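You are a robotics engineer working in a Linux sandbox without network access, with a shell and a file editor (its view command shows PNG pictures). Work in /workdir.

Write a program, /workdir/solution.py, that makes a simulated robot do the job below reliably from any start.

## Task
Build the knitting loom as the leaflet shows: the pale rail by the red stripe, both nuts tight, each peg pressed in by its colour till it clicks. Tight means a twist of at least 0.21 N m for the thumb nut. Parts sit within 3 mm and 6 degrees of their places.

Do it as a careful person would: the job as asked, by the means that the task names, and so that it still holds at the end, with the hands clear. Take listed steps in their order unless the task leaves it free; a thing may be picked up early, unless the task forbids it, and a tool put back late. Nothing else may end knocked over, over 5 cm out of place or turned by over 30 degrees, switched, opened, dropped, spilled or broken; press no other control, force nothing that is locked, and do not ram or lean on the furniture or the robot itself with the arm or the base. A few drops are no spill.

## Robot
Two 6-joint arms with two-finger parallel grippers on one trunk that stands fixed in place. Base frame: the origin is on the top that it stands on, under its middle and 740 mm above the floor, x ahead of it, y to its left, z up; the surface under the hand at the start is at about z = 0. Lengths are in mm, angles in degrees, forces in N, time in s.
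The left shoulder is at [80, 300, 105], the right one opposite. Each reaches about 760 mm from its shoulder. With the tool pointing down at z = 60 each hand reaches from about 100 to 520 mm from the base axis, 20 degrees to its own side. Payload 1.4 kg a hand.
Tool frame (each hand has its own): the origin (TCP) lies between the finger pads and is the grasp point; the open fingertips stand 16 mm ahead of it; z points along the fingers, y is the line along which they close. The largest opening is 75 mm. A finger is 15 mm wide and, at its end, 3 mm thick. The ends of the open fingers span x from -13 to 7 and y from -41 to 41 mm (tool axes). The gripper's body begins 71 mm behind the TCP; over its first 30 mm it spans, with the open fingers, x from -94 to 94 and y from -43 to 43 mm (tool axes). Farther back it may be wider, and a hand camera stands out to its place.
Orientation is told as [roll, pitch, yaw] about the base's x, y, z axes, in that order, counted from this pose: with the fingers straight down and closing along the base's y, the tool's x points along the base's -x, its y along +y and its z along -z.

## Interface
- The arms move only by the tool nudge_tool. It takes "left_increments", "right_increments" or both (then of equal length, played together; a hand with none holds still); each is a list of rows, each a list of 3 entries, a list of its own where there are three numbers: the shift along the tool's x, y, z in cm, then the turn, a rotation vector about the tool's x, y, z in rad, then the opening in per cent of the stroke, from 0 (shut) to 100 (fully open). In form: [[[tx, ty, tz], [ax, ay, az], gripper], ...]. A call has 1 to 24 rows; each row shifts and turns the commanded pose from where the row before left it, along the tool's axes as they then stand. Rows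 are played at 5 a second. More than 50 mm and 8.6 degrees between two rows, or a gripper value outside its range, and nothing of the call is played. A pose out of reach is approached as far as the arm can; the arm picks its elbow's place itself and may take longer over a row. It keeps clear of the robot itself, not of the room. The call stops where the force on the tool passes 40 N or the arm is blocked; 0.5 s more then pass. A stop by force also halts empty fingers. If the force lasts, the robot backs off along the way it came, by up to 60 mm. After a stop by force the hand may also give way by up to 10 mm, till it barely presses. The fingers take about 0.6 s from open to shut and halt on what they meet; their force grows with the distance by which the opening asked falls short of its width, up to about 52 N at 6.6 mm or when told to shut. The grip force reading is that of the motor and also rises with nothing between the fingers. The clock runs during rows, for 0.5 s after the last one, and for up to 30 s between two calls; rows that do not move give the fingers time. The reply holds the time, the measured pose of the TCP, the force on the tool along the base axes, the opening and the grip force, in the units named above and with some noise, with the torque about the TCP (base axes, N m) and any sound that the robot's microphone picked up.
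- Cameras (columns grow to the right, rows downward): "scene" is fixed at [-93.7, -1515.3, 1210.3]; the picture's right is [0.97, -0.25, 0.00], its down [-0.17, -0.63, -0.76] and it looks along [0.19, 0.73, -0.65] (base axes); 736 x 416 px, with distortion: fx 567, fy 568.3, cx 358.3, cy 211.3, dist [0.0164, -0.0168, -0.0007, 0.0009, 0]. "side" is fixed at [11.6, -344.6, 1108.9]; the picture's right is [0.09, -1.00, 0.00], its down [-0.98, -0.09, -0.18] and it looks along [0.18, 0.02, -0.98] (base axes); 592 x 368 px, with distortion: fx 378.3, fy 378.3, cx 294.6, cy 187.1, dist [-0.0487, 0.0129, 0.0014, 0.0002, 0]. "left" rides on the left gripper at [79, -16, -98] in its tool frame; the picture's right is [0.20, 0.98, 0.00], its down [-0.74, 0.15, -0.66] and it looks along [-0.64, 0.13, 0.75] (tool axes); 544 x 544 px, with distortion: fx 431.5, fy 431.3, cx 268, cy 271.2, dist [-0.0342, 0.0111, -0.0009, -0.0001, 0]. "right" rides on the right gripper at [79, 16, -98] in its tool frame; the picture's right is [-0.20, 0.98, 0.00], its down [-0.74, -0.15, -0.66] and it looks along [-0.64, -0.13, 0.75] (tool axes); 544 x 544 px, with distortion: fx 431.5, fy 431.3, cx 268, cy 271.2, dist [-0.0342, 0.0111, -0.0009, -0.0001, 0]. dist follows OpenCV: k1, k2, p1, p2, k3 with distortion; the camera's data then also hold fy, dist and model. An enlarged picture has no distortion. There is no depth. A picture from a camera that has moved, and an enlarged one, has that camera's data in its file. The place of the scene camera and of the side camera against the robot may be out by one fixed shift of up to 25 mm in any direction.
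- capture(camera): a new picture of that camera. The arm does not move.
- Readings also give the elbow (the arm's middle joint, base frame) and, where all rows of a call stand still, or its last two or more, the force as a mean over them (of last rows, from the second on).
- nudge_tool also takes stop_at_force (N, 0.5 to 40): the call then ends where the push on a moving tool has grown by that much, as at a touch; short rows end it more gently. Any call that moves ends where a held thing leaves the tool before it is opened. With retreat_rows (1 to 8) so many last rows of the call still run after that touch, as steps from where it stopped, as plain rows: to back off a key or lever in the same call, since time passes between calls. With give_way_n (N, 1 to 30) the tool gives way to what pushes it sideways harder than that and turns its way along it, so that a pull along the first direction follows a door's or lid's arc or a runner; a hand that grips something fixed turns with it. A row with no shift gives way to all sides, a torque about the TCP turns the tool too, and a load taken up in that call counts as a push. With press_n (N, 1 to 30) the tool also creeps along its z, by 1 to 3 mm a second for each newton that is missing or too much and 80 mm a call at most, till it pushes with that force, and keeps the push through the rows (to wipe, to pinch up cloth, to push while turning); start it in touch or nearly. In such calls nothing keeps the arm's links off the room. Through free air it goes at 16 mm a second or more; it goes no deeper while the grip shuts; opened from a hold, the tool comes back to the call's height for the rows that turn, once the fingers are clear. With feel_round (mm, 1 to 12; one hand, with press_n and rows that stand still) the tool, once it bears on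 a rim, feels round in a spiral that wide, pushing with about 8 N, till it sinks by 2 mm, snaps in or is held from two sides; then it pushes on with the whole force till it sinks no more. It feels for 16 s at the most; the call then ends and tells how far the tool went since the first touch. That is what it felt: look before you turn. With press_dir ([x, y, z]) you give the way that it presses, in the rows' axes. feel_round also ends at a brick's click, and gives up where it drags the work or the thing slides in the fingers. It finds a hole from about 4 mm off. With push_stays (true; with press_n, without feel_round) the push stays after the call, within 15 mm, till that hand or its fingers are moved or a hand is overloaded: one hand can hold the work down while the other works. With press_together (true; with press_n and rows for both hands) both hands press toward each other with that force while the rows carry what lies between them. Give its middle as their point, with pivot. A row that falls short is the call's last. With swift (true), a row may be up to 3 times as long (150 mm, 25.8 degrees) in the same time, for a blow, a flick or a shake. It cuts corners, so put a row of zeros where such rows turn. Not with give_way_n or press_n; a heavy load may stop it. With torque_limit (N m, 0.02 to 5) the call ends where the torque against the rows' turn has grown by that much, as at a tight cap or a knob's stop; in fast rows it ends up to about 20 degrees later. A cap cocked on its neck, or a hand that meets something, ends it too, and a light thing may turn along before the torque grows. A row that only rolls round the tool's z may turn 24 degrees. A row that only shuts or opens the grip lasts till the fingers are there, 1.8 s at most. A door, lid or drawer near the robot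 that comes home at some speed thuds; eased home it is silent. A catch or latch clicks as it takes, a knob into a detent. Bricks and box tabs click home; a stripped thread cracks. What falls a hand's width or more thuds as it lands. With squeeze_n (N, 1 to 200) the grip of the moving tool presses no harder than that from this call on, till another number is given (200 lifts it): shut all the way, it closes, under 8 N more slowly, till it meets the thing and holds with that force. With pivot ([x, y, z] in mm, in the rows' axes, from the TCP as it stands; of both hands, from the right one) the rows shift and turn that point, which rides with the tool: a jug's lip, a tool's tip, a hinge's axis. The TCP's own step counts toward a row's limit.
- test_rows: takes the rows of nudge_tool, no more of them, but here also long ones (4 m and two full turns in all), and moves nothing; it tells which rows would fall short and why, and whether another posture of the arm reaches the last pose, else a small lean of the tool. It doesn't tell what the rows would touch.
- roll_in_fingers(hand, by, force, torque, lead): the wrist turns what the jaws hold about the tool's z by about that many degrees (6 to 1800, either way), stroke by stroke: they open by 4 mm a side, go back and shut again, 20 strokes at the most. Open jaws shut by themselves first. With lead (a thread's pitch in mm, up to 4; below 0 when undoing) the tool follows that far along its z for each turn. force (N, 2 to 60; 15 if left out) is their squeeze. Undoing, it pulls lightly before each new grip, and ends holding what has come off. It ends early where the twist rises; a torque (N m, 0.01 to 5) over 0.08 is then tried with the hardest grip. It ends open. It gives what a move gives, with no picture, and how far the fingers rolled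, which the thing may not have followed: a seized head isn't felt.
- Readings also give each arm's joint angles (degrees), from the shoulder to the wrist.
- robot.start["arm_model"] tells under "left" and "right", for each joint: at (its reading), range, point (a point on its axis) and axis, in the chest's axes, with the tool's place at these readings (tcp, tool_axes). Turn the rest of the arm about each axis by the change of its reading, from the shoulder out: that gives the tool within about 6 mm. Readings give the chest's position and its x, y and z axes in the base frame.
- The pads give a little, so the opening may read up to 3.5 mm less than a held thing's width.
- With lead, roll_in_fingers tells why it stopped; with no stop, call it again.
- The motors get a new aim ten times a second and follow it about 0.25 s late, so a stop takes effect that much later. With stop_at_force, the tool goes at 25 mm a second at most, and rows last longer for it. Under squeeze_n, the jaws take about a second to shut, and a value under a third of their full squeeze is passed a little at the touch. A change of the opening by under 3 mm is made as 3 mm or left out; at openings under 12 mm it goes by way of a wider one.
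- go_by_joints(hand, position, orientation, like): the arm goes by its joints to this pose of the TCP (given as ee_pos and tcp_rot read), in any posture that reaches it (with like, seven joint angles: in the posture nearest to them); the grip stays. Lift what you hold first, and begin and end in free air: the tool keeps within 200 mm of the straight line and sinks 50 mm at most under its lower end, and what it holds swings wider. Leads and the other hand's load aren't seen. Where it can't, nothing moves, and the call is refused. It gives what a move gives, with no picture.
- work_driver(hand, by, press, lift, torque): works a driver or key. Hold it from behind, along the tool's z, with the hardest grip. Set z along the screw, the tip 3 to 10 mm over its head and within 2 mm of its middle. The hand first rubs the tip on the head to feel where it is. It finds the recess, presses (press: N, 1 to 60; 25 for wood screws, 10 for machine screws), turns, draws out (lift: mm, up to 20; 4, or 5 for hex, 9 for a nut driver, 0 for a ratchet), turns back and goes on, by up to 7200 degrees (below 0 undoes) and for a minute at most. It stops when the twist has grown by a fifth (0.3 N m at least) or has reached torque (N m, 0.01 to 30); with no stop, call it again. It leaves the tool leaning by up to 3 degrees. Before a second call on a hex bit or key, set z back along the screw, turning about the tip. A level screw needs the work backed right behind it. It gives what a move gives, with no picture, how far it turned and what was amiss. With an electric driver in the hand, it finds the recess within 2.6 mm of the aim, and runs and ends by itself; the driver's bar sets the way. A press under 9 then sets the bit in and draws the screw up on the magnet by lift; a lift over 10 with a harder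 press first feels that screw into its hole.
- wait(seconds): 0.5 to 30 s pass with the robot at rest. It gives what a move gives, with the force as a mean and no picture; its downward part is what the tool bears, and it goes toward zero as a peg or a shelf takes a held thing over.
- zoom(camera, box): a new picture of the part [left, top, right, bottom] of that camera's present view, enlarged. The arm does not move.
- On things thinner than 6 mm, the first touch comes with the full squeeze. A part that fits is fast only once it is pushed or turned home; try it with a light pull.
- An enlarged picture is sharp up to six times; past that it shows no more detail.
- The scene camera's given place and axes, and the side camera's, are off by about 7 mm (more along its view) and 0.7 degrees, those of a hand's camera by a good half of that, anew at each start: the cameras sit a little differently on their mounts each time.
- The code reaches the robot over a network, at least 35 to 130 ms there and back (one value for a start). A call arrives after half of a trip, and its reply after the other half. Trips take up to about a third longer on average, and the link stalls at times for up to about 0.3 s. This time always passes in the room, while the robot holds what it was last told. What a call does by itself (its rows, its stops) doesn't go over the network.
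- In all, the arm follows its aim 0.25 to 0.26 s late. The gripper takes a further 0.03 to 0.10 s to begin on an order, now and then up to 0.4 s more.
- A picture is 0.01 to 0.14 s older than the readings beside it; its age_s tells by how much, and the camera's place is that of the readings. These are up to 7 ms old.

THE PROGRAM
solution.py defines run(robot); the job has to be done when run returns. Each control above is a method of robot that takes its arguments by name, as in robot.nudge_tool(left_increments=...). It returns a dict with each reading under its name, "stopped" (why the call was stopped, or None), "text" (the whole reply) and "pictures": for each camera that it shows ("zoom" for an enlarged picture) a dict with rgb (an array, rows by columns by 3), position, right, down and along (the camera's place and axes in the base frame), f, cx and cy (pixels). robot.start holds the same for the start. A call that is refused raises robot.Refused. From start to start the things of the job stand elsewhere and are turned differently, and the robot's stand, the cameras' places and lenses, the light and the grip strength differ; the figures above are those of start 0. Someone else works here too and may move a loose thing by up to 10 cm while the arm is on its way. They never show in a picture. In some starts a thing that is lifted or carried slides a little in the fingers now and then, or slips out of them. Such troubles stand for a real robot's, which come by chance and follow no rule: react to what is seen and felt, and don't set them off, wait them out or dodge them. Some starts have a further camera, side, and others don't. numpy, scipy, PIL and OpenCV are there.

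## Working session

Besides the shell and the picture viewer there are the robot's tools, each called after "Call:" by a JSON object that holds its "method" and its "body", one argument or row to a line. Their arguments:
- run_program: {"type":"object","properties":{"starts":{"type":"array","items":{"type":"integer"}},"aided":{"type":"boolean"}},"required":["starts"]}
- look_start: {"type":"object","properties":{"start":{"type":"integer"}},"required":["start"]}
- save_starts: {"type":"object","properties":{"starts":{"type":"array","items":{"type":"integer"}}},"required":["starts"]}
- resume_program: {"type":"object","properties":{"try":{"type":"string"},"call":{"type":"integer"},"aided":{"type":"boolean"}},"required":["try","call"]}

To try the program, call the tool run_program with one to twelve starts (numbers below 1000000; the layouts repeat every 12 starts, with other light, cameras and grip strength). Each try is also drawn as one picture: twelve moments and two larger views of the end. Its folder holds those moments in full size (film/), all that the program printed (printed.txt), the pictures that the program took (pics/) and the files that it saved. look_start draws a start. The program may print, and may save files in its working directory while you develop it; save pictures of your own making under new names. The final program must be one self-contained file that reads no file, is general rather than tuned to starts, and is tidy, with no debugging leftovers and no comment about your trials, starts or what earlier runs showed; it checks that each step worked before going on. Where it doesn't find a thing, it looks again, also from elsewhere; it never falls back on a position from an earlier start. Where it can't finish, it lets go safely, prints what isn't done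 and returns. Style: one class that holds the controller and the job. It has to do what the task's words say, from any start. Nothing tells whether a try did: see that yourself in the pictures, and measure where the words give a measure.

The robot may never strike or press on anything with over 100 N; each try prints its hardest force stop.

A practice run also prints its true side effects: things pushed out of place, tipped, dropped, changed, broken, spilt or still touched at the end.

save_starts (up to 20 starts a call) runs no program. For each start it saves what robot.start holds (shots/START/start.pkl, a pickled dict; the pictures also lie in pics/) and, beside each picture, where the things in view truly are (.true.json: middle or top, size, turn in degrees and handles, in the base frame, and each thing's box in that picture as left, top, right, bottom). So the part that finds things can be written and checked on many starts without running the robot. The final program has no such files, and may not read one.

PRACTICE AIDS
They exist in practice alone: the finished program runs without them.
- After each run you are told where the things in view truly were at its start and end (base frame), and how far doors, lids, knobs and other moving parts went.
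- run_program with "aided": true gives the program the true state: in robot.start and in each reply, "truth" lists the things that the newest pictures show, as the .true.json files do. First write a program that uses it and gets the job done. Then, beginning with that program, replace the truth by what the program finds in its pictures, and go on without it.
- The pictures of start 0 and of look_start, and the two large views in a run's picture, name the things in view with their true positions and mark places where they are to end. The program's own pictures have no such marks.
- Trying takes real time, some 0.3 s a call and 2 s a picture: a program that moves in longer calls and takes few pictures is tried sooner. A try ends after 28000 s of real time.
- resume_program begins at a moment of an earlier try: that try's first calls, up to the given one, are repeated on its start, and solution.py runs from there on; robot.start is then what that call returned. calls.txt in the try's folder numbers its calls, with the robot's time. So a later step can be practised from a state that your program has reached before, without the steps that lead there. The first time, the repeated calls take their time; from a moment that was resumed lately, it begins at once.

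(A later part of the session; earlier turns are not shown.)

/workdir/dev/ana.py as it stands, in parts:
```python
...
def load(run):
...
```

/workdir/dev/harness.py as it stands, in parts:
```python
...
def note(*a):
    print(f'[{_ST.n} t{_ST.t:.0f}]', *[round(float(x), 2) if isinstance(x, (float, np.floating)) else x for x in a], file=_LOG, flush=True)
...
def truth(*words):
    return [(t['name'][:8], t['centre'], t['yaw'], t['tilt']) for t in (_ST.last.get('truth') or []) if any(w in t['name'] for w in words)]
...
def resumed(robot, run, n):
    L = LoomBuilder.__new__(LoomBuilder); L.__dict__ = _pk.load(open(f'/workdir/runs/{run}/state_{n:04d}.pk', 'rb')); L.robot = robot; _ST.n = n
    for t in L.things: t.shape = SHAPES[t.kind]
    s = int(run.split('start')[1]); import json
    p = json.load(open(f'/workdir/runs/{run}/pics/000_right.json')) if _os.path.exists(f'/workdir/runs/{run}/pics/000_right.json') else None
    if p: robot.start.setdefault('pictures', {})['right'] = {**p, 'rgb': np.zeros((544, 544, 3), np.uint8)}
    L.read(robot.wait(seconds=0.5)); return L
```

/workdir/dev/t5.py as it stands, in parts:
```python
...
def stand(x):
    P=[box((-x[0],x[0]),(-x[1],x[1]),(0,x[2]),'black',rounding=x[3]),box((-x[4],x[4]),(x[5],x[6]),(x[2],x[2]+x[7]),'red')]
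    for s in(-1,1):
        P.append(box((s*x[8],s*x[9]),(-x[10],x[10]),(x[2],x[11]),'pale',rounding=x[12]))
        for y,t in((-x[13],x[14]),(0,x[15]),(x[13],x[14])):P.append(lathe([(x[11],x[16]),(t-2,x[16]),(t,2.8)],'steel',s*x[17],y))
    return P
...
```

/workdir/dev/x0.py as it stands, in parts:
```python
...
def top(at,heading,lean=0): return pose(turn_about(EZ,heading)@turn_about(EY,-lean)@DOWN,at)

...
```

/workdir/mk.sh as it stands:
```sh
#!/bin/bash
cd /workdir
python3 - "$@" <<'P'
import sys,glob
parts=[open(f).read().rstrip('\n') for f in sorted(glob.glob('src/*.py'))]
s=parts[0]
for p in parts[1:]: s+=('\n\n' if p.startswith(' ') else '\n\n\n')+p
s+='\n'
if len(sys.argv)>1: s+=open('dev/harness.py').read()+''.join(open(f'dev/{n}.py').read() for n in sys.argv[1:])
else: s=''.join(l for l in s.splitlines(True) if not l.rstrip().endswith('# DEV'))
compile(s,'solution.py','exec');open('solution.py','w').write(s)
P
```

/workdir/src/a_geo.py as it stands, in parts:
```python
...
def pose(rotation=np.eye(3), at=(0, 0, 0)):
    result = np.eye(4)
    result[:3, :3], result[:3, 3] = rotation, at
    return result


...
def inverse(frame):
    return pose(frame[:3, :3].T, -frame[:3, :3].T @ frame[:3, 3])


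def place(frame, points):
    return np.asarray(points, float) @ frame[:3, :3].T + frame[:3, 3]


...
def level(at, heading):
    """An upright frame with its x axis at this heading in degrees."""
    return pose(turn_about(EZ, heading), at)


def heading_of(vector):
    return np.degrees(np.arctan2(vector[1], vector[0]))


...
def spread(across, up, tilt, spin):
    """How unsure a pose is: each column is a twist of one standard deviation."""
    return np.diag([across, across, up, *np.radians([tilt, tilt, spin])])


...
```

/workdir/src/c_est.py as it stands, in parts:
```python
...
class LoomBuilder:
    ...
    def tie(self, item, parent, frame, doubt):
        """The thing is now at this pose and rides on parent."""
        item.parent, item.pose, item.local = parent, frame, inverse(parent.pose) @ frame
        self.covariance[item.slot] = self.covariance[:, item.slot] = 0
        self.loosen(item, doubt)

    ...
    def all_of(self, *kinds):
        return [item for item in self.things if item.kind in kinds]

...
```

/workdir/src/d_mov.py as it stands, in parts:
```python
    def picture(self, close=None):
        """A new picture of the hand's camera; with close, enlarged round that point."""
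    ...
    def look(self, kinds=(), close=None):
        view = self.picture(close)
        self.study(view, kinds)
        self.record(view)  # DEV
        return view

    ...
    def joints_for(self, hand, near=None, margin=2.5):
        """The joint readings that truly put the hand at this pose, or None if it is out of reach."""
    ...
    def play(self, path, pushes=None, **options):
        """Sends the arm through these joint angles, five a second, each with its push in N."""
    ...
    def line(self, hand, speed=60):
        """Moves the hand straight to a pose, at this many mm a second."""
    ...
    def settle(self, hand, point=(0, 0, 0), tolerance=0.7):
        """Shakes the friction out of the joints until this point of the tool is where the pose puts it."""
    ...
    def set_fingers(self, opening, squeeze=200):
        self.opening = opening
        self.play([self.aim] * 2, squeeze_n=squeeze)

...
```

```bash
cd /workdir && cat src/c_est.py src/d_mov.py
```

```text
# ---------------------------------------------------------------- the controller and the job

ON_TABLE = spread(30, 0.1, 0.05, 20)
IN_HOLE = spread(0.5, 0.3, 2, 0)
# For each joint, in degrees: its offset, its sag for one N m, and a rest that changes as the arm moves.
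FLAWS = np.array([[0] * 6, [0, 0.03, 0.05, 0.4, 0.9, 0.5], [0] * 6])
FLAW_DOUBTS = np.array([[0.1, 1, 1.2, 3, 2, 2.5], [0, 0.05, 0.08, 0.25, 0.3, 0.3], [0.1, 0.05, 0.07, 0.12, 0.15, 0.2]])


class LoomBuilder:
    """Keeps one Kalman filter over the arm's errors and the poses of all things, and does the job by it."""

    def __init__(self, robot):
        self.robot, self.arm = robot, arm_of(robot.start)
        self.flaws, self.covariance = FLAWS.copy(), np.diag(FLAW_DOUBTS.ravel() ** 2)
        self.joints = np.array(robot.start["right_joint angles"])[JOINTS]
        self.frames, self.things, self.held = [], [], None
        picture, tool = robot.start["pictures"]["right"], tool_of(robot.start)
        self.grey = grey_of(picture["rgb"])
        self.table = Record(pose=np.eye(4))
        self.foot = self.follow(thing("foot", np.eye(4), []), self.table, spread(0, 5, 0.7, 0))
        self.wrist = Record(pose=tool)
        self.hand = self.follow(thing("hand", tool, []), self.wrist, spread(1.5, 1.5, 0.4, 0.4))
        mount = frame_of([picture["right"], picture["down"], picture["along"]], picture["position"])
        self.camera = self.follow(thing("camera", mount, []), self.hand, spread(3, 3, 0.5, 0.5))
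        self.read(robot.start)
        self.aim, self.sent, self.opening, self.heard = self.joints, tool, STROKE, ""
        self.lead = np.zeros(6)
        self.fixtures = fixtures_of(robot.start)

    # ------------------------------------------------------------ where everything is

    def follow(self, item, parent, doubt):
        """Takes a thing into the filter."""
        size = len(self.covariance)
        item.slot, self.covariance = slice(size, size + 6), np.pad(self.covariance, (0, 6))
        item.seat, item.missed = None, 0
        self.frames.append(item)
        self.tie(item, parent, item.pose, doubt)
        return item

    def tie(self, item, parent, frame, doubt):
        """The thing is now at this pose and rides on parent."""
        item.parent, item.pose, item.local = parent, frame, inverse(parent.pose) @ frame
        self.covariance[item.slot] = self.covariance[:, item.slot] = 0
        self.loosen(item, doubt)

    def loosen(self, item, doubt):
        """Allows for the thing having moved by this much."""
        own = both(item.parent.pose[:3, :3].T) @ doubt
        self.covariance[item.slot, item.slot] += own @ own.T

    def causes(self, joints):
        """What each of the flaws is multiplied by in this posture."""
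        return np.array([np.ones(6), weight_on_joints(posture(self.arm, joints)), np.ones(6)])

    def refresh(self):
        causes = self.causes(self.joints)
        state = posture(self.arm, self.joints + (self.flaws * causes).sum(0))
        self.wrist.pose, self.wrist.rates = self.foot.local @ state.tool, np.tile(state.rates, 3) * causes.ravel()
        for item in self.frames * 3:
            item.pose = item.parent.pose @ item.local

    def rates(self, item):
        """The thing's twist for a change of each number in the filter."""
        if item is self.table:
            return np.zeros((6, len(self.covariance)))
        parent = self.foot if item is self.wrist else item.parent
        rates = lever(item.pose[:3, 3] - parent.pose[:3, 3]) @ self.rates(parent)
        if item is self.wrist:
            rates[:, :FLAWS.size] = item.rates
        else:
            rates[:, item.slot] = both(parent.pose[:3, :3])
        return rates

    def rates_in_view(self, item):
        return self.rates(item) - lever(item.pose[:3, 3] - self.camera.pose[:3, 3]) @ self.rates(self.camera)

    def doubt_in_view(self, item):
        rates = self.rates_in_view(item)
        return 1.5 * np.linalg.cholesky(rates @ self.covariance @ rates.T + spread(0.3, 0.3, 0.1, 0.1) ** 2)

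    def learn(self, item, sighting):
        """Corrects the filter by the fit of one thing."""
        rates, sight = self.rates_in_view(item), np.r_[item.pose[:3, 3] - self.camera.pose[:3, 3], 0, 0, 0]
        shared = self.covariance @ rates.T
        unsure = rates @ shared + spread(0.1, 0.1, 0.04, 0.03) ** 2 + 0.001 ** 2 * np.outer(sight, sight)
        gain = shared @ np.linalg.inv(np.eye(6) + sighting.information @ unsure)
        change = gain @ (sighting.pull + sighting.information @ twist_between(item.pose, sighting.pose))
        self.covariance -= gain @ sighting.information @ shared.T
        self.covariance = (self.covariance + self.covariance.T) / 2
        self.flaws += change[:FLAWS.size].reshape(FLAWS.shape)
        for frame in self.frames:
            frame.local = twisted(frame.local, change[frame.slot])
        self.refresh()

    def read(self, reply):
        """Takes in the readings of a reply."""
        joints = joints_at(self.arm, tool_of(reply), np.array(reply["right_joint angles"])[JOINTS])
        kept, rest = np.exp(-norm(joints - self.joints) / 40), slice(FLAWS.size - 6, FLAWS.size)
        self.flaws[-1] *= kept
        self.covariance[rest] *= kept
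        self.covariance[:, rest] *= kept
        self.covariance[rest, rest] += (1 - kept ** 2) * np.diag(FLAW_DOUBTS[-1] ** 2)
        self.reply, self.joints, self.width = reply, joints, reply["right_width"]
        self.hand.shape = hand_shape(self.width)
        self.refresh()

    def all_of(self, *kinds):
        return [item for item in self.things if item.kind in kinds]

    def besides(self, *items):
        return [other for other in [self.hand, *self.things] if all(other is not item for item in items)]

    # ------------------------------------------------------------ looking

    def track(self, view, item):
        """Looks for a thing where it should be: True if it is there, False if not, None if hidden."""
        view.camera = self.camera.pose
        sighting = fit(view, item, self.besides(item), self.doubt_in_view(item))
        self.trace(view, item, sighting)  # DEV
        if sighting.count >= 25 and sighting.share > 0.55:
            self.learn(item, sighting)
            item.missed = 0
            return True
        return False if sighting.count >= 50 and sighting.share < 0.4 else None

    def discover(self, view, kind):
        """Adds the things of this kind that lie in the view, or moves those there that are not where they were."""
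        view.camera = self.camera.pose
        doubt = spread(3, 1, 0.5, 4) if self.all_of("stand") else spread(6, 6, 3, 3)
        sure = [item for item in self.things if item.seen or (item.seen is None and item.kind != kind)]
        for sighting in detect(view, kind, [self.hand, *sure], doubt):
            found = thing(kind, resting(kind, sighting.pose))
            if any(item.kind == kind and distance(item, found) < 12 for item in sure):
                continue
            strays = [item for item in self.all_of(kind) if not item.seen and item.parent is self.table]
            full = len(self.all_of(kind)) >= COUNT[kind]
            strays = [item for item in strays if distance(item, found) < (150 if full or item.missed else 20)]
            if strays:
                found, frame = min(strays, key=lambda item: distance(item, found) - 100 * item.missed), found.pose
                self.tie(found, self.table, frame, ON_TABLE)
            elif full:
                continue
            else:
                self.things.append(self.follow(found, self.table, ON_TABLE))
            self.learn(found, sighting)
            found.seen, found.missed = True, 0
            self.trace(view, found, sighting, "new")  # DEV

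    def forget(self, item):
        self.things = [other for other in self.things if other is not item and other.parent is not item]

    def discover_standing(self, view, parent):
        """Adds the pegs that stand in the holes of the holder or a rail."""
        for seat, colour in product(HOLES[parent.kind], PEGS):
            if any(item.parent is parent and item.seat == seat for item in self.things):
                continue
            view.camera = self.camera.pose
            peg = thing(colour, parent.pose @ pose(at=(*seat, HEIGHT[parent.kind] - PEG_SPIGOT)))
            pixels = project(view, place(peg.pose, np.outer([16, 30, 52], EZ)))
            if in_picture(view, pixels).all() and likeness(colours_at(view, pixels[None]), colour).mean() > 0.6:
                sighting = fit(view, peg, self.besides(), IN_HOLE + spread(0.5, 0.5, 0, 0))
                if sighting.count >= 35 and sighting.share > 0.75:
                    self.things.append(self.follow(peg, parent, IN_HOLE))
                    peg.seat, peg.seen = seat, self.track(view, peg)

    def study(self, view, kinds=()):
        """Checks all known things against a view and searches it for more of these kinds."""
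        for item in sorted(self.things, key=lambda item: -item.shape[0].radius):
            item.seen = self.track(view, item)
            item.missed += item.seen is False
        kinds = [kind for kind in COUNT if kind in kinds or any(item.missed for item in self.all_of(kind))]
        view.holes = holes_in(view) if kinds else []
        for kind in kinds:
            if kind in PEGS:
                for holder in self.all_of("holder"):
                    self.discover_standing(view, holder)
            if sum(bool(item.seen) for item in self.all_of(kind)) < COUNT[kind]:
                self.discover(view, kind)

    def picture(self, close=None):
        """A new picture of the hand's camera; with close, enlarged round that point."""
        if close is None:
            return developed(self.robot.capture(camera="right")["pictures"]["right"], self.grey)
        whole = self.robot.start["pictures"]["right"]
        middle = project(Record(camera=self.camera.pose, f=whole["f"], centre=(whole["cx"], whole["cy"])), close)
        middle = np.clip(middle, 110, np.array(whole["rgb"].shape[1::-1]) - 110).astype(int)
        reply = self.robot.zoom(camera="right", box=np.r_[middle - 110, middle + 110].tolist())
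        return developed(reply["pictures"]["zoom"], self.grey)

    def look(self, kinds=(), close=None):
        view = self.picture(close)
        self.study(view, kinds)
        self.record(view)  # DEV
        return view

    # ------------------------------------------------------------ moving

    def hand_at(self, joints):
        """Where the hand truly is when the joints read like this."""
        true = joints + (self.flaws * self.causes(joints)).sum(0)
        return self.foot.pose @ posture(self.arm, true).tool @ self.hand.local

    def joints_for(self, hand, near=None, margin=2.5):
        """The joint readings that truly put the hand at this pose, or None if it is out of reach."""
        joints = true = joints_at(self.arm, inverse(self.foot.pose) @ hand @ inverse(self.hand.local), near)
        if true is None:
            return None
        for _ in range(2):
            joints = true - (self.flaws * self.causes(joints)).sum(0)
        low, high = self.arm.limits
        return joints if (joints > low + margin).all() and (joints < high - margin).all() else None

    def command_for(self, joints, push=0.0):
        """The pose to ask for so that the soft arm rests at these joints with its load and this push."""
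        force = push + EZ * (WEIGHT.get(self.held.kind, 0) if self.held else 0)
        joints = joints + self.lead + np.degrees(force @ posture(self.arm, joints).rates[:3]) / 1000 / STIFFNESS
        return posture(self.arm, np.clip(joints, *self.arm.limits)).tool

    def play(self, path, pushes=None, **options):
        """Sends the arm through these joint angles, five a second, each with its push in N."""
        steps = list(zip(path, np.zeros(len(path)) if pushes is None else pushes))
        for first in range(0, len(steps), 24):
            rows = []
            for joints, push in steps[first:first + 24]:
                command = self.command_for(joints, push)
                step, self.aim, self.sent = inverse(self.sent) @ command, joints, command
                rows.append([(step[:3, 3] / 10).tolist(), turn_vector(step[:3, :3]).tolist(), 100 * self.opening / STROKE])
            self.read(self.robot.nudge_tool(right_increments=rows, **options))
            self.heard += self.reply["text"]
            if self.reply["stopped"]:
                self.aim, self.sent = self.joints, tool_of(self.reply)
                raise RuntimeError(self.reply["stopped"])

    def between(self, start, end, pace=1.0):
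        """Even steps from one posture to another, short enough for a row each."""
        tools = [posture(self.arm, joints).tool for joints in np.linspace(start, end, 5)]
        twists = np.array([twist_between(*pair) for pair in zip(tools, tools[1:])])
        rows = 4 * max(norm(twists[:, :3], axis=1).max() / 40, norm(twists[:, 3:], axis=1).max() / 0.135) / pace
        return list(np.linspace(start, end, 1 + int(np.ceil(rows)))[1:])

    def raised(self, joints, height):
        """The posture with the hand lifted to this height by shoulder and elbow alone."""
        goal, joints = posture(self.arm, joints).tool[:3, 3], joints.copy()
        goal[2] = max(goal[2], height)
        for _ in range(4):
            state = posture(self.arm, joints)
            joints[1:3] += np.linalg.lstsq(state.rates[:3, 1:3], goal - state.tool[:3, 3], rcond=0.1)[0]
        return joints

    def room(self, hand, opening, spared=None, carried=None):
        """The gap that the hand at this pose, and the points that it carries, keep from all else."""
        points = hand_skin(round(opening)) if carried is None else np.vstack([hand_skin(round(opening)), carried])
        points = place(hand, points)
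        return clearance(points, [self.fixtures, *self.besides(self.hand, self.held, spared)], min(30, 3 * points[:, 2].min()))

    def travel(self, hand):
        """Takes the hand to a pose in free air by the lowest way that has room."""
        goal = self.joints_for(hand)
        if goal is None:
            raise RuntimeError("a pose is out of reach")
        carried = place(self.held.local, thing_skin(self.held.kind)) if self.held else None
        opening = max(self.opening, self.width)

        def room(joints):
            return self.room(self.hand_at(joints), opening, carried=carried)

        needed = min(20, room(self.aim) - 2, room(goal) - 2)
        for height in range(40, 221, 30):
            start, end = self.raised(self.aim, height), self.raised(goal, height)
            if all(room(joints) > needed for joints in self.between(start, end, 0.5)):
                break
        path = [self.aim, *self.between(self.aim, start, 0.7), *self.between(start, end), *self.between(end, goal, 0.7)]
        self.play([*path[1:-1], (path[-2:][0] + 3 * goal) / 4, goal, goal])

    def line(self, hand, speed=60):
        """Moves the hand straight to a pose, at this many mm a second."""
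        start, path = self.hand_at(self.aim), [self.aim]
        twist = twist_between(start, hand)
        rows = 1 + int(max(5 * norm(twist[:3]) / speed, norm(twist[3:]) / 0.12))
        for row in range(rows):
            path.append(self.joints_for(twisted(start, twist * (row + 1) / rows), path[-1], 0))
            if path[-1] is None:
                raise RuntimeError("a straight move leaves the arm's reach")
        self.lead = np.clip(self.lead + 3 * (path[-1] - path[0]) * DRAG, -DRAG, DRAG)
        self.play(path[1:])

    def settle(self, hand, point=(0, 0, 0), tolerance=0.7):
        """Shakes the friction out of the joints until this point of the tool is where the pose puts it."""
        self.lead = np.zeros(6)
        for trust in (1, 0.6, 0.5, 0.4, 0.4, 0.4):
            goal = self.joints_for(hand, self.aim, 0)
            if goal is None:
                raise RuntimeError("a pose is out of reach")
            self.play([goal + STICTION * swing for swing in WIGGLE])
            self.sent = self.command_for(goal + trust * (self.joints - goal))
            if norm((place(self.hand.pose, point) - place(hand, point)) * (1, 1, 0.6)) < tolerance:
                break

    def set_fingers(self, opening, squeeze=200):
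        self.opening = opening
        self.play([self.aim] * 2, squeeze_n=squeeze)

    def creep(self, hand):
        """A short straight move, after which the command makes up for what the moving joints missed."""
        before = self.aim
        self.line(hand, 20)
        moving = np.clip(abs(self.aim - before) / 0.5, 0, 1)
        self.sent = self.command_for(self.aim + 0.7 * moving * (self.joints - self.aim))
```

```bash
cd /workdir && cat dev/harness.py dev/x0.py dev/x2.py dev/x5.py
```

```text
import pickle as _pk, os as _os, time as _tm, traceback as _tb
np.set_printoptions(precision=2, suppress=True, linewidth=200)
_LOG = open('notes.txt', 'w'); _ST = Record(n=0, t=0.0, v=0, log=[], last=None)
def note(*a):
    print(f'[{_ST.n} t{_ST.t:.0f}]', *[round(float(x), 2) if isinstance(x, (float, np.floating)) else x for x in a], file=_LOG, flush=True)
def _extra(r):
    return [l for l in r['text'].split('\n') if not l.startswith(('left_', 'right_', 'chest', 't:', 'right joints allow'))]
class _Robot:
    def __init__(s, r): s._r = r; s.start = r.start; s.Refused = r.Refused
    def __getattr__(s, n):
        def f(**k):
            try: r = getattr(s._r, n)(**k)
            finally: _ST.n += 1
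            _ST.t = r.get('t', _ST.t); _ST.last = r
            if n not in ('capture', 'zoom') and _extra(r): note('!!', n, _extra(r))
            _ST.log.append((n, k, {**r, 'pictures': {c: {a: b for a, b in p.items() if a != 'rgb'} for c, p in r.get('pictures', {}).items()}}))
            return r
        return f
def _draw(w):
    im = np.clip(w.rgb[..., ::-1] * 255, 0, 255).astype(np.uint8).copy(); T = []
    for k, f, C, nt in getattr(w, 'fits', []):
        if f.count:
            U = project(Record(camera=C, f=w.f, centre=w.centre), f.points)
            for u, g in zip(U, f.good): cv2.circle(im, (int(u[0] * 8), int(u[1] * 8)), 6, ((255, 200, 0) if nt else (0, 255, 0)) if g else (255, 0, 255), -1, cv2.LINE_AA, 3)
            T.append((f'{k[:2]}{f.count}/{f.share:.2f}', np.array(im.shape[1::-1]) - U.mean(0)))
    im = im[::-1, ::-1].copy()
    for t, u in T:
        for c, th in (((0, 0, 0), 3), ((0, 255, 255), 1)): cv2.putText(im, t, (int(u[0]) - 30, int(u[1]) + 22), 0, .42, c, th)
    return im
def _record(self, view):
    _os.makedirs('ov', exist_ok=True); _ST.v += 1
    cv2.imwrite(f'ov_{_ST.n:04d}_{_ST.v:03d}.jpg', _draw(view)); view.fits = []
def _trace(self, view, item, sighting, nt=''):
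    view.__dict__.setdefault('fits', []).append((item.kind, sighting, view.camera.copy(), nt))
def _snap(self):
    _pk.dump({k: v for k, v in self.__dict__.items() if k not in ('robot', 'shot', 'reply')}, open(f'state_{_ST.n:04d}.pk', 'wb'))
LoomBuilder.record, LoomBuilder.trace, LoomBuilder.snap = _record, _trace, _snap
def truth(*words):
    return [(t['name'][:8], t['centre'], t['yaw'], t['tilt']) for t in (_ST.last.get('truth') or []) if any(w in t['name'] for w in words)]
def run(robot):
    t0 = _tm.process_time()
    try: main(_Robot(robot))
    except Exception: note(_tb.format_exc()); print(_tb.format_exc()[-700:])
    finally: note('cpu', _tm.process_time() - t0); _pk.dump(_ST.log, open('log.pkl', 'wb'))
def resumed(robot, run, n):
    L = LoomBuilder.__new__(LoomBuilder); L.__dict__ = _pk.load(open(f'/workdir/runs/{run}/state_{n:04d}.pk', 'rb')); L.robot = robot; _ST.n = n
    for t in L.things: t.shape = SHAPES[t.kind]
    s = int(run.split('start')[1]); import json
    p = json.load(open(f'/workdir/runs/{run}/pics/000_right.json')) if _os.path.exists(f'/workdir/runs/{run}/pics/000_right.json') else None
    if p: robot.start.setdefault('pictures', {})['right'] = {**p, 'rgb': np.zeros((544, 544, 3), np.uint8)}
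    L.read(robot.wait(seconds=0.5)); return L
def survey(L):
    L.line(shifted(L.hand.pose,(-60,0,10)))
    P=[(az,170,170,4) for az in (15,45,75)]+[(az,290,235,22) for az in (85,60,35)]+[(az,220,215,14) for az in (15,-15,-45,-75)]+[(az,290,235,22) for az in (-55,-25)]+[(az,170,170,4) for az in (-75,-45,-15)]
    P+=[(-15,230,160,2,-80,0),(0,220,140,2,-45,0),(25,220,140,2,45,0),(35,250,160,2,80,0),(25,200,150,25,0,0),(25,220,150,2,0,25),(35,220,150,2,0,-25)]
    W=[]
    for p in P:
        L.travel(polar(L.arm,*p));w=L.picture();w.reply=L.reply;W.append(w)
    L.read(W[0].reply);L.track(W[0],L.hand)
    for kinds in (['stand'],['holder','pale','dark','bar','nut'],PEGS):
        for w in W:
            w.fits=[];L.read(w.reply);L.study(w,kinds)
    note({k:len(L.all_of(k)) for k in COUNT});L.snap()
def top(at,heading,lean=0): return pose(turn_about(EZ,heading)@turn_about(EY,-lean)@DOWN,at)

DEG=np.array([1,1,1,57.3,57.3,57.3])
def pick(L,item,local,w,squeeze=200):
    G=lambda z:shifted(item.pose@local,EZ*z)
    L.opening=75;L.travel(G(55));L.look();L.look(close=middle_of(item));L.snap();L.opening=w+12;L.travel(G(HEIGHT.get(item.kind,16)+6));L.settle(G(HEIGHT.get(item.kind,16)+6),tolerance=1.5);L.look();L.line(G(0),30)
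    note('pick',item.kind,twist_between(G(0),L.hand.pose)*DEG)
    L.set_fingers(0,squeeze);L.held=item;L.tie(item,L.hand,item.pose,spread(1.5,.7,1,2));item.seat=None;L.line(shifted(L.hand.pose,EZ*30));L.look();note('width',L.width,L.reply['right_gripper_force'],item.seen,twist_between(inverse(local),item.local)*DEG)
def put(L,item,parent,goal,entry,w):
    H=lambda z:shifted(parent.pose@goal,EZ*z)@inverse(item.local)
    off=lambda:twist_between(goal,inverse(parent.pose)@item.pose)*DEG
    L.travel(H(entry+25));L.look()
    for i in range(4):
        L.line(H(entry+10));L.settle(H(entry+10),item.local[:3,3],.8);L.look();L.look(close=item.pose[:3,3]);L.snap();note('hover',off())
        L.settle(H(entry+10),item.local[:3,3],.8)
        for z in (6,2.5): L.creep(H(entry+z));note(z,off())
        L.line(H(entry-4),15);note('in',off(),L.reply['right_force'])
        if off()[2]<entry-2.5 or item.kind=='nut': break
        L.look()
    return H,off
def leave(L,item,parent,goal,w):
    L.set_fingers(w+10);L.held=None;L.tie(item,parent,parent.pose@goal,spread(.5,1,.3,.3));L.line(shifted(L.hand.pose,EZ*35));L.set_fingers(75);L.look();note('left',item.seen,twist_between(goal,item.local)*DEG)
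def main(robot):
    L=LoomBuilder(robot);survey(L);holder=L.all_of('holder')[0];done=[]
    for flip,sq,push,lean in [(0,2,0.5,35),(180,2,0.5,28),(0,5,1,35),(180,5,1,28)]:
        C=[]
        for p in L.all_of(*PEGS):
            if p.parent is L.table and not any(p is d for d in done):
                H=top([*place(p.pose,EZ*PEG_HEAD)[:2],18],heading_of(p.pose[:3,2])+flip);q=L.joints_for(H)
                if q is not None and L.room(H,30,p)>4 and norm(H[:2,3]-(60,-300))>180: C.append((abs(q[5]),p))
        if not C: continue
        p=min(C,key=lambda c:c[0])[1];done.append(p)
        G=lambda z:top([*place(p.pose,EZ*PEG_HEAD)[:2],z],heading_of(p.pose[:3,2])+flip)
        L.opening=75;L.travel(G(70));L.look();L.opening=30;L.line(G(36));L.settle(G(36),tolerance=1.5);L.look();L.line(G(17.5),30)
        L.set_fingers(0,sq);L.play([L.aim]*3);note('grip',sq,flip,L.width,L.reply['right_gripper_force'])
        L.held=p;L.tie(p,L.hand,p.pose,spread(1.5,1,3,4));L.line(shifted(L.hand.pose,EZ*30));L.look()
        sgn=1 if flip==0 else -1;head=place(p.local,EZ*PEG_HEAD);note('head',head,'axis',p.local[:3,2])
        def arc(spot,n):
            out=[]
            for t in np.linspace(0,1,14):
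                a=np.radians(lean+3+(87-lean)*t);R=top((0,0,0),heading_of(n*sgn),sgn*lean*(1-t))[:3,:3]
                out.append(pose(R,spot+n*(4+49*np.cos(a))+EZ*49*np.sin(a)-R@head))
            return out
        best=None
        for (x,y),n in [((x,s*45),s*EY) for x in (-80,-40,0,40,80) for s in (-1,1)]+[((s*105,y),s*EX) for y in (-20,0,20) for s in (-1,1)]:
            spot=place(holder.pose,(x,y,10));n=holder.pose[:3,:3]@n;A=arc(spot,n);chk=[shifted(A[0],n*8),A[0],A[6],A[13]]
            if any(L.joints_for(h) is None for h in chk): continue
            r=min(L.room(h,16) for h in chk);r=min(r,clearance(place(chk[0]@p.local,thing_skin(p.kind)),L.besides(L.hand,p,holder)))
            sc=min(r,10)-abs(np.cross(spot-holder.pose[:3,3],n)[2])/50
            if best is None or sc>best[0]: best=(sc,r,x,y,n)
        note(best);_,_,x,y,n=best
        A=arc(place(holder.pose,(x,y,10)),n);L.travel(shifted(A[0],n*5+EZ*15));L.look();A=arc(place(holder.pose,(x,y,10)),n);L.line(shifted(A[0],n*4));L.settle(shifted(A[0],n*4),tolerance=1.5);L.look();h0=holder.pose.copy()
        Q=[L.joints_for(h) for h in A]
        for part in ([Q[0]]*2+Q[:5],Q[5:10],Q[10:]+Q[-1:]):
            L.play(part,[-n*push]*len(part));L.picture();note(L.width,L.reply['right_force'],[t for t in truth('peg') if t[1][2]>10 and t[3]>0],truth('hold'))
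        L.line(shifted(A[-1],n*12+EZ*3));L.set_fingers(0)
        L.tie(p,L.hand,L.hand.pose@pose(turn_about(EX,180),head+EZ*PEG_HEAD),spread(5,2,7,0));L.loosen(holder,spread(2,0,0,1));L.look()
        note('after',L.width,'head',place(p.local,EZ*PEG_HEAD),'axis',p.local[:3,2],'holder moved',twist_between(h0,holder.pose)*[1,1,1,57,57,57])
        seat=max((s for s in HOLES['holder'] if not any(t.seat==s for t in L.things)),key=lambda s:L.room(top(place(holder.pose,(*s,68)),-45),30))
        def at(z):
            R=top((0,0,0),-45)[:3,:3];ax=R@p.local[:3,2];R=turn(np.cross(ax,EZ))@R
            return pose(R,place(holder.pose,(*seat,z))-R@p.local[:3,3])
        L.travel(at(40));L.look();L.line(at(21));L.settle(at(21),p.local[:3,3]);L.look();note('off',place(inverse(holder.pose),p.pose[:3,3])-(*seat,0));L.line(at(6),25);L.look();note('in',place(inverse(holder.pose),p.pose[:3,3])-(*seat,0))
        L.set_fingers(30);L.held=None;L.tie(p,holder,holder.pose@pose(at=(*seat,6)),IN_HOLE);p.seat=seat;L.line(shifted(L.hand.pose,EZ*30));L.look();note(p.seen,p.local[:3,3],p.local[:3,2])
def main(robot):
    L=resumed(robot,'014_start6',184);stand=L.all_of('stand')[0];nut=L.held
    az=heading_of(nut.pose[:2,3]-(60,-300))
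    def H(a,z): return top(place(stand.pose,(-130,0,z+19)),az-a)
    def arc(a,b,z,step=20):
        Q=[L.aim]
        for t in np.linspace(a,b,2+int(abs(b-a)/step))[1:]: Q.append(L.joints_for(H(t,z),Q[-1],0))
        return Q[1:]
    def st(s): note(s,'hand',place(inverse(stand.pose),L.hand.pose[:3,3])-(-130,0,19),'dq6',(L.aim-L.joints)[5],'T',L.reply['right_torque'],L.reply['right_force'],L.width,L.reply['right_gripper_force'])
    a=az-45;z=80;L.lead[:]=0
    for i in range(14):
        Q=arc(a,100,z);L.play(Q,[-2*EZ]*len(Q),swift=True);st('turned')
        L.set_fingers(42);L.held=None;L.tie(nut,stand,stand.pose@level((-130,0,z-.5),0),spread(.3,1.5,.5,0))
        a=-100;L.play(arc(100,a,z),swift=True);L.look(close=nut.pose[:3,3]);z=nut.local[2,3];note('nut',nut.seen,nut.local[:3,3],truth('nut','stand'))
        L.line(H(a,z));L.snap();L.set_fingers(0,8)
```

```bash
cd /workdir && cat dev/x4.py dev/off.py mont.py && ls runs/015_start6 | head -80 && cat runs/015_start6/notes.txt | cut -c1-260 && tail -5 runs/015_start6/calls.txt
```

```text
def main(robot):
    L=LoomBuilder(robot);survey(L);stand=L.all_of('stand')[0];B=L.all_of('bar');N=sorted(L.all_of('nut'),key=lambda n:norm(n.pose[:2,3]-(160,-300)))
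    for item,at,hd,entry in [(L.all_of('pale')[0],(0,-28,34),0,30),(L.all_of('dark')[0],(0,28,34),0,30),(B[0],(130,0,56),90,26),(B[1],(-130,0,56),90,26)]:
        C=[]
        for a,b in product((0,180),(0,180)):
            local=top((0,0,19),a);goal=level(at,hd+b);Q=[L.joints_for(item.pose@local),L.joints_for(stand.pose@goal@local)]
            if all(q is not None for q in Q): C.append((max(abs(q[5]) for q in Q),local,goal))
        _,local,goal=min(C,key=lambda c:c[0])
        pick(L,item,local,26);H,off=put(L,item,stand,goal,entry,26);L.line(H(-2),25);note('down',off(),L.reply['right_force'],truth('rail','bar','stand'));leave(L,item,stand,goal,26)
    item=N[0];item.local=level(item.local[:3,3],0);L.refresh()
    local=top((0,0,19),heading_of(item.pose[:2,3]-(60,-300)));pick(L,item,local,30)
    at=(-130,0,70);goal=inverse(stand.pose)@top(place(stand.pose,at)+19*EZ,45)@inverse(local)
    H,off=put(L,item,stand,goal,12,30);L.look(close=item.pose[:3,3]);note(truth('nut'));L.snap()
    for i in range(3):
        r=L.robot.roll_in_fingers(hand='right',by=360,force=15,torque=0.3,lead=2);L.read(r);note(off(),r['right_torque'],r['right_force'],r['right_joint angles'],L.width);L.picture();note(truth('nut','stand'))
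import os
os.environ['OMP_NUM_THREADS']='1';os.environ['OPENBLAS_NUM_THREADS']='1'
import sys,time,pickle,glob,json
sys.path.insert(0,'/workdir')
from mont import mont
exec(''.join(open(f).read()+'\n' for f in sorted(glob.glob('/workdir/src/*.py'))))
os.makedirs('/tmp/off',exist_ok=True);os.chdir('/tmp/off')
exec(open('/workdir/dev/harness.py').read())
cv2.setNumThreads(1)
def R(run): return glob.glob(f'/workdir/runs/{run}')[0]
def loadlog(run):
    log=pickle.load(open(R(run)+'/log.pkl','rb'))
    files=sorted([f for f in glob.glob(R(run)+'/pics/*.png') if not os.path.basename(f).startswith('000_')],key=lambda f:int(os.path.basename(f).split('_')[0]));i=0
    for n,k,r in log:
        for p in r['pictures'].values(): p['file']=files[i] if i<len(files) else None;i+=1
    return log
def state(run,n):
    L=LoomBuilder.__new__(LoomBuilder);L.__dict__=pickle.load(open(R(run)+f'/state_{n:04d}.pk','rb'))
    for t in L.things: t.shape=SHAPES[t.kind]
    return L
def viewat(L,log,n,read=True):
    p=dict(list(log[n-1][2]['pictures'].values())[0]);p['rgb']=cv2.imread(p['file'])[...,::-1].copy()
    w=developed(p,L.grey);w.reply=[r for _,_,r in log[:n] if 'right_ee_pos' in r][-1]
    if read: L.read(w.reply)
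    w.camera=L.camera.pose;return w
def show(ims,cols=3,size=None,name='a'): mont(ims,f'/workdir/v/{name}.png',cols,size)
import sys,cv2,numpy as np
def mont(files,out,cols=3,size=None,rot=False,label=True):
    ims=[]
    for f in files:
        im=cv2.imread(f) if isinstance(f,str) else f
        if rot: im=im[::-1,::-1].copy()
        if size: s=size/max(im.shape[:2]); im=cv2.resize(im,None,fx=s,fy=s,interpolation=cv2.INTER_AREA if s<1 else cv2.INTER_CUBIC)
        if label and isinstance(f,str):
            cv2.putText(im,f.split('/')[-1][:-4],(3,14),0,0.5,(0,0,0),3);cv2.putText(im,f.split('/')[-1][:-4],(3,14),0,0.5,(0,255,255),1)
        ims.append(im)
    h=max(i.shape[0] for i in ims); w=max(i.shape[1] for i in ims)
    cols=min(cols,len(ims))
    rows=(len(ims)+cols-1)//cols
    M=np.zeros((rows*h,cols*w,3),np.uint8)
    for k,i in enumerate(ims):
        M[k//cols*h:k//cols*h+i.shape[0],k%cols*w:k%cols*w+i.shape[1]]=i
    cv2.imwrite(out,M)
if __name__=='__main__':
    a=sys.argv[1:]
    rot='-r' in a
    a=[x for x in a if x!='-r']
    mont(a[3:],a[0],int(a[1]),int(a[2]) or None,rot)
calls.txt
film
film.png
log.pkl
notes.txt
ov
ov_0189_001.jpg
ov_0195_002.jpg
ov_0201_003.jpg
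ov_0207_004.jpg
ov_0213_005.jpg
ov_0219_006.jpg
ov_0225_007.jpg
ov_0231_008.jpg
ov_0237_009.jpg
ov_0243_010.jpg
ov_0249_011.jpg
ov_0255_012.jpg
pics
printed.txt
solution.py
state_0190.pk
state_0196.pk
state_0202.pk
state_0208.pk
state_0214.pk
state_0220.pk
state_0226.pk
state_0232.pk
state_0238.pk
state_0244.pk
state_0250.pk
state_0256.pk
[186 t286] turned hand [-0.07 -0.72 76.2 ] dq6 3.55 T [0.25, -0.35, 0.07] [2.4, 0.3, -0.1] 28.2 51.9
[189 t290] nut True [-130.14   -0.53   77.78] [('knitting', [268.0, -250.0, 41.0], -94.0, 0), ('thumb nu', [276.0, -120.0, 85.0], -12.0, 0)]
[192 t297] turned hand [-0.22 -0.22 74.35] dq6 3.11 T [0.11, -0.1, 0.05] [2.8, -0.5, 3.0] 29.6 12.0
[195 t301] nut True [-130.25   -0.55   76.91] [('knitting', [268.0, -250.0, 41.0], -94.0, 0), ('thumb nu', [276.0, -120.0, 84.0], 151.0, 0)]
[198 t308] turned hand [-0.09  0.42 73.87] dq6 3.26 T [0.07, -0.18, 0.03] [1.8, 0.7, 5.0] 28.9 10.5
[201 t312] nut True [-130.31   -0.57   76.02] [('knitting', [268.0, -250.0, 41.0], -94.0, 0), ('thumb nu', [276.0, -120.0, 83.0], -45.0, 0)]
[204 t318] turned hand [-0.25 -0.08 73.1 ] dq6 3.24 T [0.11, -0.09, 0.01] [2.9, -0.5, 6.4] 29.6 11.1
[207 t322] nut True [-130.26   -0.51   75.37] [('knitting', [268.0, -250.0, 41.0], -94.0, 0), ('thumb nu', [276.0, -120.0, 83.0], 116.0, 0)]
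[210 t329] turned hand [-0.57 -0.3  71.88] dq6 2.91 T [0.13, -0.23, 0.02] [2.4, 0.8, 5.1] 28.9 9.0
[213 t333] nut True [-130.3    -0.48   74.66] [('knitting', [268.0, -250.0, 41.0], -94.0, 0), ('thumb nu', [276.0, -120.0, 82.0], -75.0, 0)]
[216 t340] turned hand [-0.81 -0.15 71.42] dq6 2.98 T [0.06, -0.15, 0.05] [2.8, -1.1, 6.2] 29.6 11.1
[219 t344] nut True [-130.27   -0.45   73.89] [('knitting', [268.0, -250.0, 41.0], -94.0, 0), ('thumb nu', [276.0, -120.0, 81.0], 91.0, 0)]
[222 t351] turned hand [-0.55 -0.29 71.16] dq6 3.1 T [0.06, -0.11, 0.05] [2.3, -0.1, 7.4] 28.9 10.7
[225 t354] nut True [-130.24   -0.41   73.31] [('knitting', [268.0, -250.0, 41.0], -94.0, 0), ('thumb nu', [276.0, -120.0, 81.0], -103.0, 0)]
[228 t361] turned hand [-0.35  0.08 70.08] dq6 2.85 T [0.07, -0.08, 0.09] [2.6, -0.6, 6.0] 29.6 11.2
[231 t365] nut True [-130.17   -0.37   72.69] [('knitting', [268.0, -250.0, 41.0], -94.0, 0), ('thumb nu', [276.0, -120.0, 80.0], 61.0, 0)]
[234 t372] turned hand [ 0.09  0.27 69.02] dq6 2.95 T [0.2, -0.28, 0.03] [2.4, -1.2, 5.7] 28.9 11.5
[237 t376] nut True [-130.23   -0.4    71.79] [('knitting', [268.0, -250.0, 41.0], -94.0, 0), ('thumb nu', [276.0, -120.0, 79.0], -134.0, 0)]
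[240 t383] turned hand [ 5.8   3.74 67.83] dq6 0.02 T [-0.12, -0.01, 0.11] [4.0, -1.7, 10.8] 28.6 8.2
[243 t387] nut True [-129.71   -0.31   70.73] [('knitting', [268.0, -250.0, 41.0], -94.0, 0), ('thumb nu', [276.0, -120.0, 79.0], 7.0, 0)]
[246 t394] turned hand [ 0.7   0.79 67.59] dq6 -0.09 T [-0.08, -0.03, 0.1] [3.7, -0.4, 8.5] 28.9 4.1
[249 t398] nut True [-129.72   -0.3    69.98] [('knitting', [268.0, -250.0, 41.0], -94.0, 0), ('thumb nu', [276.0, -120.0, 78.0], 176.0, 0)]
[252 t405] turned hand [ 3.66  1.19 67.42] dq6 1.84 T [-0.17, 0.08, 0.16] [3.9, -2.7, 13.0] 32.0 1.9
[255 t409] nut True [-130.34   -0.09   70.18] [('knitting', [268.0, -250.0, 41.0], -94.0, 0), ('thumb nu', [276.0, -120.0, 77.0], 51.0, 0)]
[258 t416] !! nudge_tool ['stopped in row 10 (right hand): the held thing left the tool; the commanded pose is now the measured one']
[258 t416] Traceback (most recent call last):
  File "solution.py", line 989, in run
    try: main(_Robot(robot))
         ~~~~^^^^^^^^^^^^^^^
  File "solution.py", line 1044, in main
    Q=arc(a,100,z);L.play(Q,[-2*EZ]*len(Q),swift=True);st('turned')
                   ~~~~~~^^^^^^^^^^^^^^^^^^^^^^^^^^^^^
  File "solution.py", line 869, in play
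    raise RuntimeError(self.reply["stopped"])
RuntimeError: stopped in row 10 (right hand): the held thing left the tool; the commanded pose is now the measured one

[258 t416] cpu 6.86
254 408.9 s nudge_tool
255 409.0 s zoom
256 410.3 s nudge_tool
257 412.6 s nudge_tool
258 416.3 s nudge_tool
```

View /workdir/start0/pics/000_side.png

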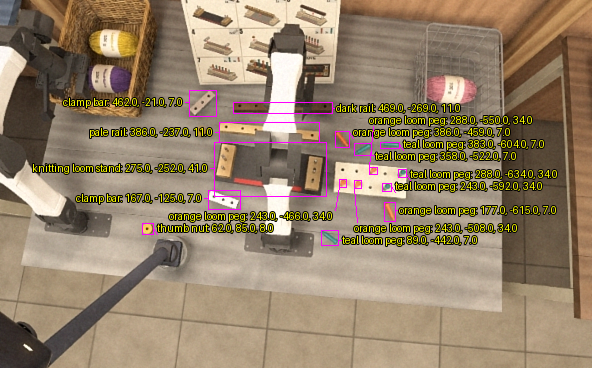

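```bash
cd /workdir && python3 - <<'P'
import pickle
log=pickle.load(open('runs/015_start6/log.pkl','rb'))
for i,(n,k,r) in enumerate(log[:22]):
    print(185+i,n,len(k.get('right_increments',[])),r.get('t'),r.get('right_joint angles'),r.get('right_ee_pos'),r.get('right_torque'),r.get('right_width'))
P
cat > dev/x6.py <<'P'
def main(robot):
    L=resumed(robot,'015_start6',232);stand=L.all_of('stand')[0];nut=[n for n in L.all_of('nut') if n.parent is stand][0]
    az=heading_of(nut.pose[:2,3]-(60,-300));G=21.5
    def H(a,z): return top(place(stand.pose,(-130,0,z+G)),az-a)
    def arc(a,b,z,dz=0,step=20):
        Q=[L.aim]
        for t in np.linspace(0,1,2+int(abs(b-a)/step))[1:]: Q.append(L.joints_for(H(a+(b-a)*t,z+dz*t),Q[-1],0))
        return Q[1:]+Q[-1:]
    def st(s): note(s,'hand',place(inverse(stand.pose),L.hand.pose[:3,3])-(-130,0,G),'q6',L.joints[5],'dq6',(L.aim-L.joints)[5],'T',L.reply['right_torque'],L.reply['right_force'],L.width,L.reply['right_gripper_force'])
    z=nut.local[2,3];L.line(H(-100,z));L.settle(H(-100,z))
    for i in range(3):
        L.set_fingers(0,8);st('grip')
        L.play(arc(-100,100,z,-.7),swift=True);st('turned')
        L.set_fingers(42);L.tie(nut,stand,stand.pose@level((-130,0,z-.7),0),spread(.3,.5,.5,0))
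        L.play(arc(100,-100,z-.7),swift=True);L.look(close=nut.pose[:3,3]);z=nut.local[2,3];note('nut',nut.seen,nut.local[:3,3],truth('nut','stand'));st('back')
    L.settle(H(-100,z));L.snap();L.set_fingers(0,200);a=-100;step=8
    for i in range(60):
        L.play(arc(a,a+step,z));a+=step;z-=step*1.25/360;st('step');T=L.reply['right_torque'][2]
        if T>.13: step=1
        if T>.13 and i%2==0: L.picture();note(truth('nut','stand'))
        if a>100: break
P
./mk.sh x0 x6
```

```text
185 wait 0 284.4 [39.3, 11.4, 0.0, 98.2, 71.0, 87.0, -8.1] [273.2, -122.3, 98.2] [0.05, -0.11, 0.05] 28.2
186 nudge_tool 6 286.2 [29.6, 2.5, 0.0, 109.2, 69.4, 87.3, 85.3] [272.4, -120.0, 96.1] [0.25, -0.35, 0.07] 28.2
187 nudge_tool 2 287.3 [29.4, 2.3, 0.0, 108.9, 70.2, 87.3, 88.5] [272.7, -120.7, 97.9] [-0.01, -0.06, -0.02] 42.2
188 nudge_tool 11 290.3 [47.2, 2.5, 0.0, 108.4, 70.9, 86.9, -91.2] [272.5, -122.3, 95.3] [0.0, 0.02, -0.01] 42.2
189 zoom 0 None None None None None
190 nudge_tool 1 291.5 [47.1, 2.5, 0.0, 109.3, 70.0, 86.8, -92.4] [272.8, -121.4, 91.3] [-0.03, -0.01, 0.08] 42.2
191 nudge_tool 2 294.0 [46.9, 2.6, 0.0, 109.3, 69.6, 86.5, -92.3] [274.4, -120.3, 90.9] [-0.03, -0.04, 0.04] 29.6
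192 nudge_tool 11 296.9 [29.4, 2.6, 0.0, 109.5, 69.0, 87.0, 86.3] [272.9, -119.9, 94.3] [0.11, -0.1, 0.05] 29.6
193 nudge_tool 2 298.0 [29.5, 2.0, 0.0, 109.8, 69.4, 86.9, 90.1] [272.2, -118.9, 95.4] [-0.03, 0.01, 0.04] 41.5
194 nudge_tool 11 300.8 [46.8, 2.5, 0.0, 109.0, 70.2, 86.6, -89.0] [272.2, -123.8, 92.4] [-0.06, -0.04, -0.04] 41.5
195 zoom 0 None None None None None
196 nudge_tool 1 302.1 [46.9, 2.4, 0.0, 109.3, 69.8, 86.5, -92.0] [273.2, -121.5, 91.3] [-0.07, -0.03, 0.04] 41.5
197 nudge_tool 2 304.7 [46.7, 2.4, 0.0, 109.4, 69.4, 86.3, -92.0] [274.5, -120.9, 91.0] [0.02, 0.05, 0.03] 28.9
198 nudge_tool 11 307.6 [28.9, 2.6, 0.0, 109.7, 68.9, 86.4, 86.6] [273.5, -120.0, 93.9] [0.07, -0.18, 0.03] 28.9
199 nudge_tool 2 308.6 [29.0, 2.6, 0.0, 109.8, 69.3, 86.3, 90.0] [273.4, -119.0, 93.8] [0.01, 0.01, 0.05] 41.8
200 nudge_tool 11 311.6 [46.8, 2.6, 0.0, 109.1, 69.9, 86.4, -90.5] [272.9, -122.1, 91.4] [-0.04, 0.05, -0.04] 41.8
201 zoom 0 None None None None None
202 nudge_tool 1 312.9 [46.8, 2.5, 0.0, 109.5, 69.6, 86.3, -92.2] [273.2, -121.1, 89.9] [-0.04, 0.0, 0.01] 41.8
203 nudge_tool 2 315.4 [46.8, 2.7, 0.0, 109.3, 69.5, 86.2, -92.2] [274.1, -120.1, 90.0] [0.03, 0.03, -0.03] 29.2
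204 nudge_tool 11 318.3 [29.2, 2.8, 0.0, 109.7, 68.8, 86.7, 86.1] [272.9, -119.9, 93.1] [0.11, -0.09, 0.01] 29.6
205 nudge_tool 2 319.4 [29.2, 2.3, 0.0, 110.0, 69.2, 86.6, 89.4] [272.5, -119.7, 94.1] [0.0, 0.0, 0.03] 42.5
206 nudge_tool 11 322.2 [46.9, 2.9, 0.0, 109.1, 69.5, 86.4, -88.8] [272.8, -121.8, 89.9] [-0.05, -0.06, -0.03] 42.5
```

Call:
{"method": "resume_program", "body": {
  "try": "015_start6",
  "call": 232,
  "aided": true
}}

```text
start 6: the program ran to its end; ended at 386 s after 9 calls; force stops 0; side effects: none; picture: runs/016_start6/film.png
truly, at the start (base frame, mm): knitting loom stand middle [268.0, -250.0, 41.0], turned -94.0 degrees; pale rail middle [384.0, -166.0, 11.0], turned -86.0 degrees; dark rail middle [461.0, -297.0, 11.0], turned -88.0 degrees; clamp bar middle [279.0, -21.0, 7.0], turned -169.0 degrees; clamp bar middle [131.0, -123.0, 7.0], turned 13.0 degrees; orange loom peg middle [102.0, -454.0, 7.0], turned -142.0 degrees; teal loom peg middle [386.0, -486.0, 7.0], turned 88.0 degrees; orange loom peg middle [196.0, -484.0, 7.0], turned -167.0 degrees; teal loom peg middle [288.0, -592.0, 34.0], turned 90.0 degrees; orange loom peg middle [181.0, -683.0, 7.0], turned -121.0 degrees; teal loom peg middle [160.0, -520.0, 7.0], turned 95.0 degrees; orange loom peg middle [387.0, -375.0, 7.0], turned 108.0 degrees; teal loom peg middle [355.0, -743.0, 7.0], turned -73.0 degrees; orange loom peg middle [380.0, -589.0, 7.0], turned -63.0 degrees; teal loom peg middle [83.0, -592.0, 7.0], turned -65.0 degrees; thumb nut middle [130.0, 27.0, 8.0], turned 127.0 degrees
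truly, at the end (base frame, mm): knitting loom stand middle [268.0, -250.0, 41.0], turned -94.0 degrees; pale rail middle [240.0, -249.0, 45.0], turned -94.0 degrees; dark rail middle [296.0, -251.0, 45.0], turned 87.0 degrees; clamp bar middle [259.0, -379.0, 63.0], turned 87.0 degrees; clamp bar middle [276.0, -120.0, 63.0], turned -94.0 degrees; orange loom peg middle [102.0, -454.0, 7.0], turned -142.0 degrees; teal loom peg middle [386.0, -486.0, 7.0], turned 88.0 degrees; orange loom peg middle [196.0, -484.0, 7.0], turned -167.0 degrees; orange loom peg middle [181.0, -683.0, 7.0], turned -121.0 degrees; teal loom peg middle [160.0, -520.0, 7.0], turned 95.0 degrees; orange loom peg middle [387.0, -375.0, 7.0], turned 108.0 degrees; teal loom peg middle [355.0, -743.0, 7.0], turned -73.0 degrees; orange loom peg middle [380.0, -589.0, 7.0], turned -63.0 degrees; teal loom peg middle [83.0, -592.0, 7.0], turned -65.0 degrees; thumb nut middle [276.0, -120.0, 79.0], turned -136.0 degrees; thumb nut middle [283.0, 72.0, 8.0], turned -75.0 degrees
Traceback (most recent call last):
  File "solution.py", line 989, in run
    try: main(_Robot(robot))
         ~~~~^^^^^^^^^^^^^^^
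  File "solution.py", line 1047, in main
    L.play(arc(100,-100,z-.7),swift=True);L.look(close=nut.pose[:3,3]);z=nut.local[2,3];note('nut',nut.seen,nut.local[:3,3],truth('nut','stand'));st('back')
                                          ~~~~~~^^^^^^^^^^^^^^^^^^^^^^
  File "solution.py", line 828, in look
    view = self.picture(close)
  File "solution.py", line 821, in picture
    whole = self.robot.start["pictures"]["right"]
            ~~~~~~~~~~~~~~~~~~~~~~~~~~~~^^^^^^^^^
KeyError: 'right'
```

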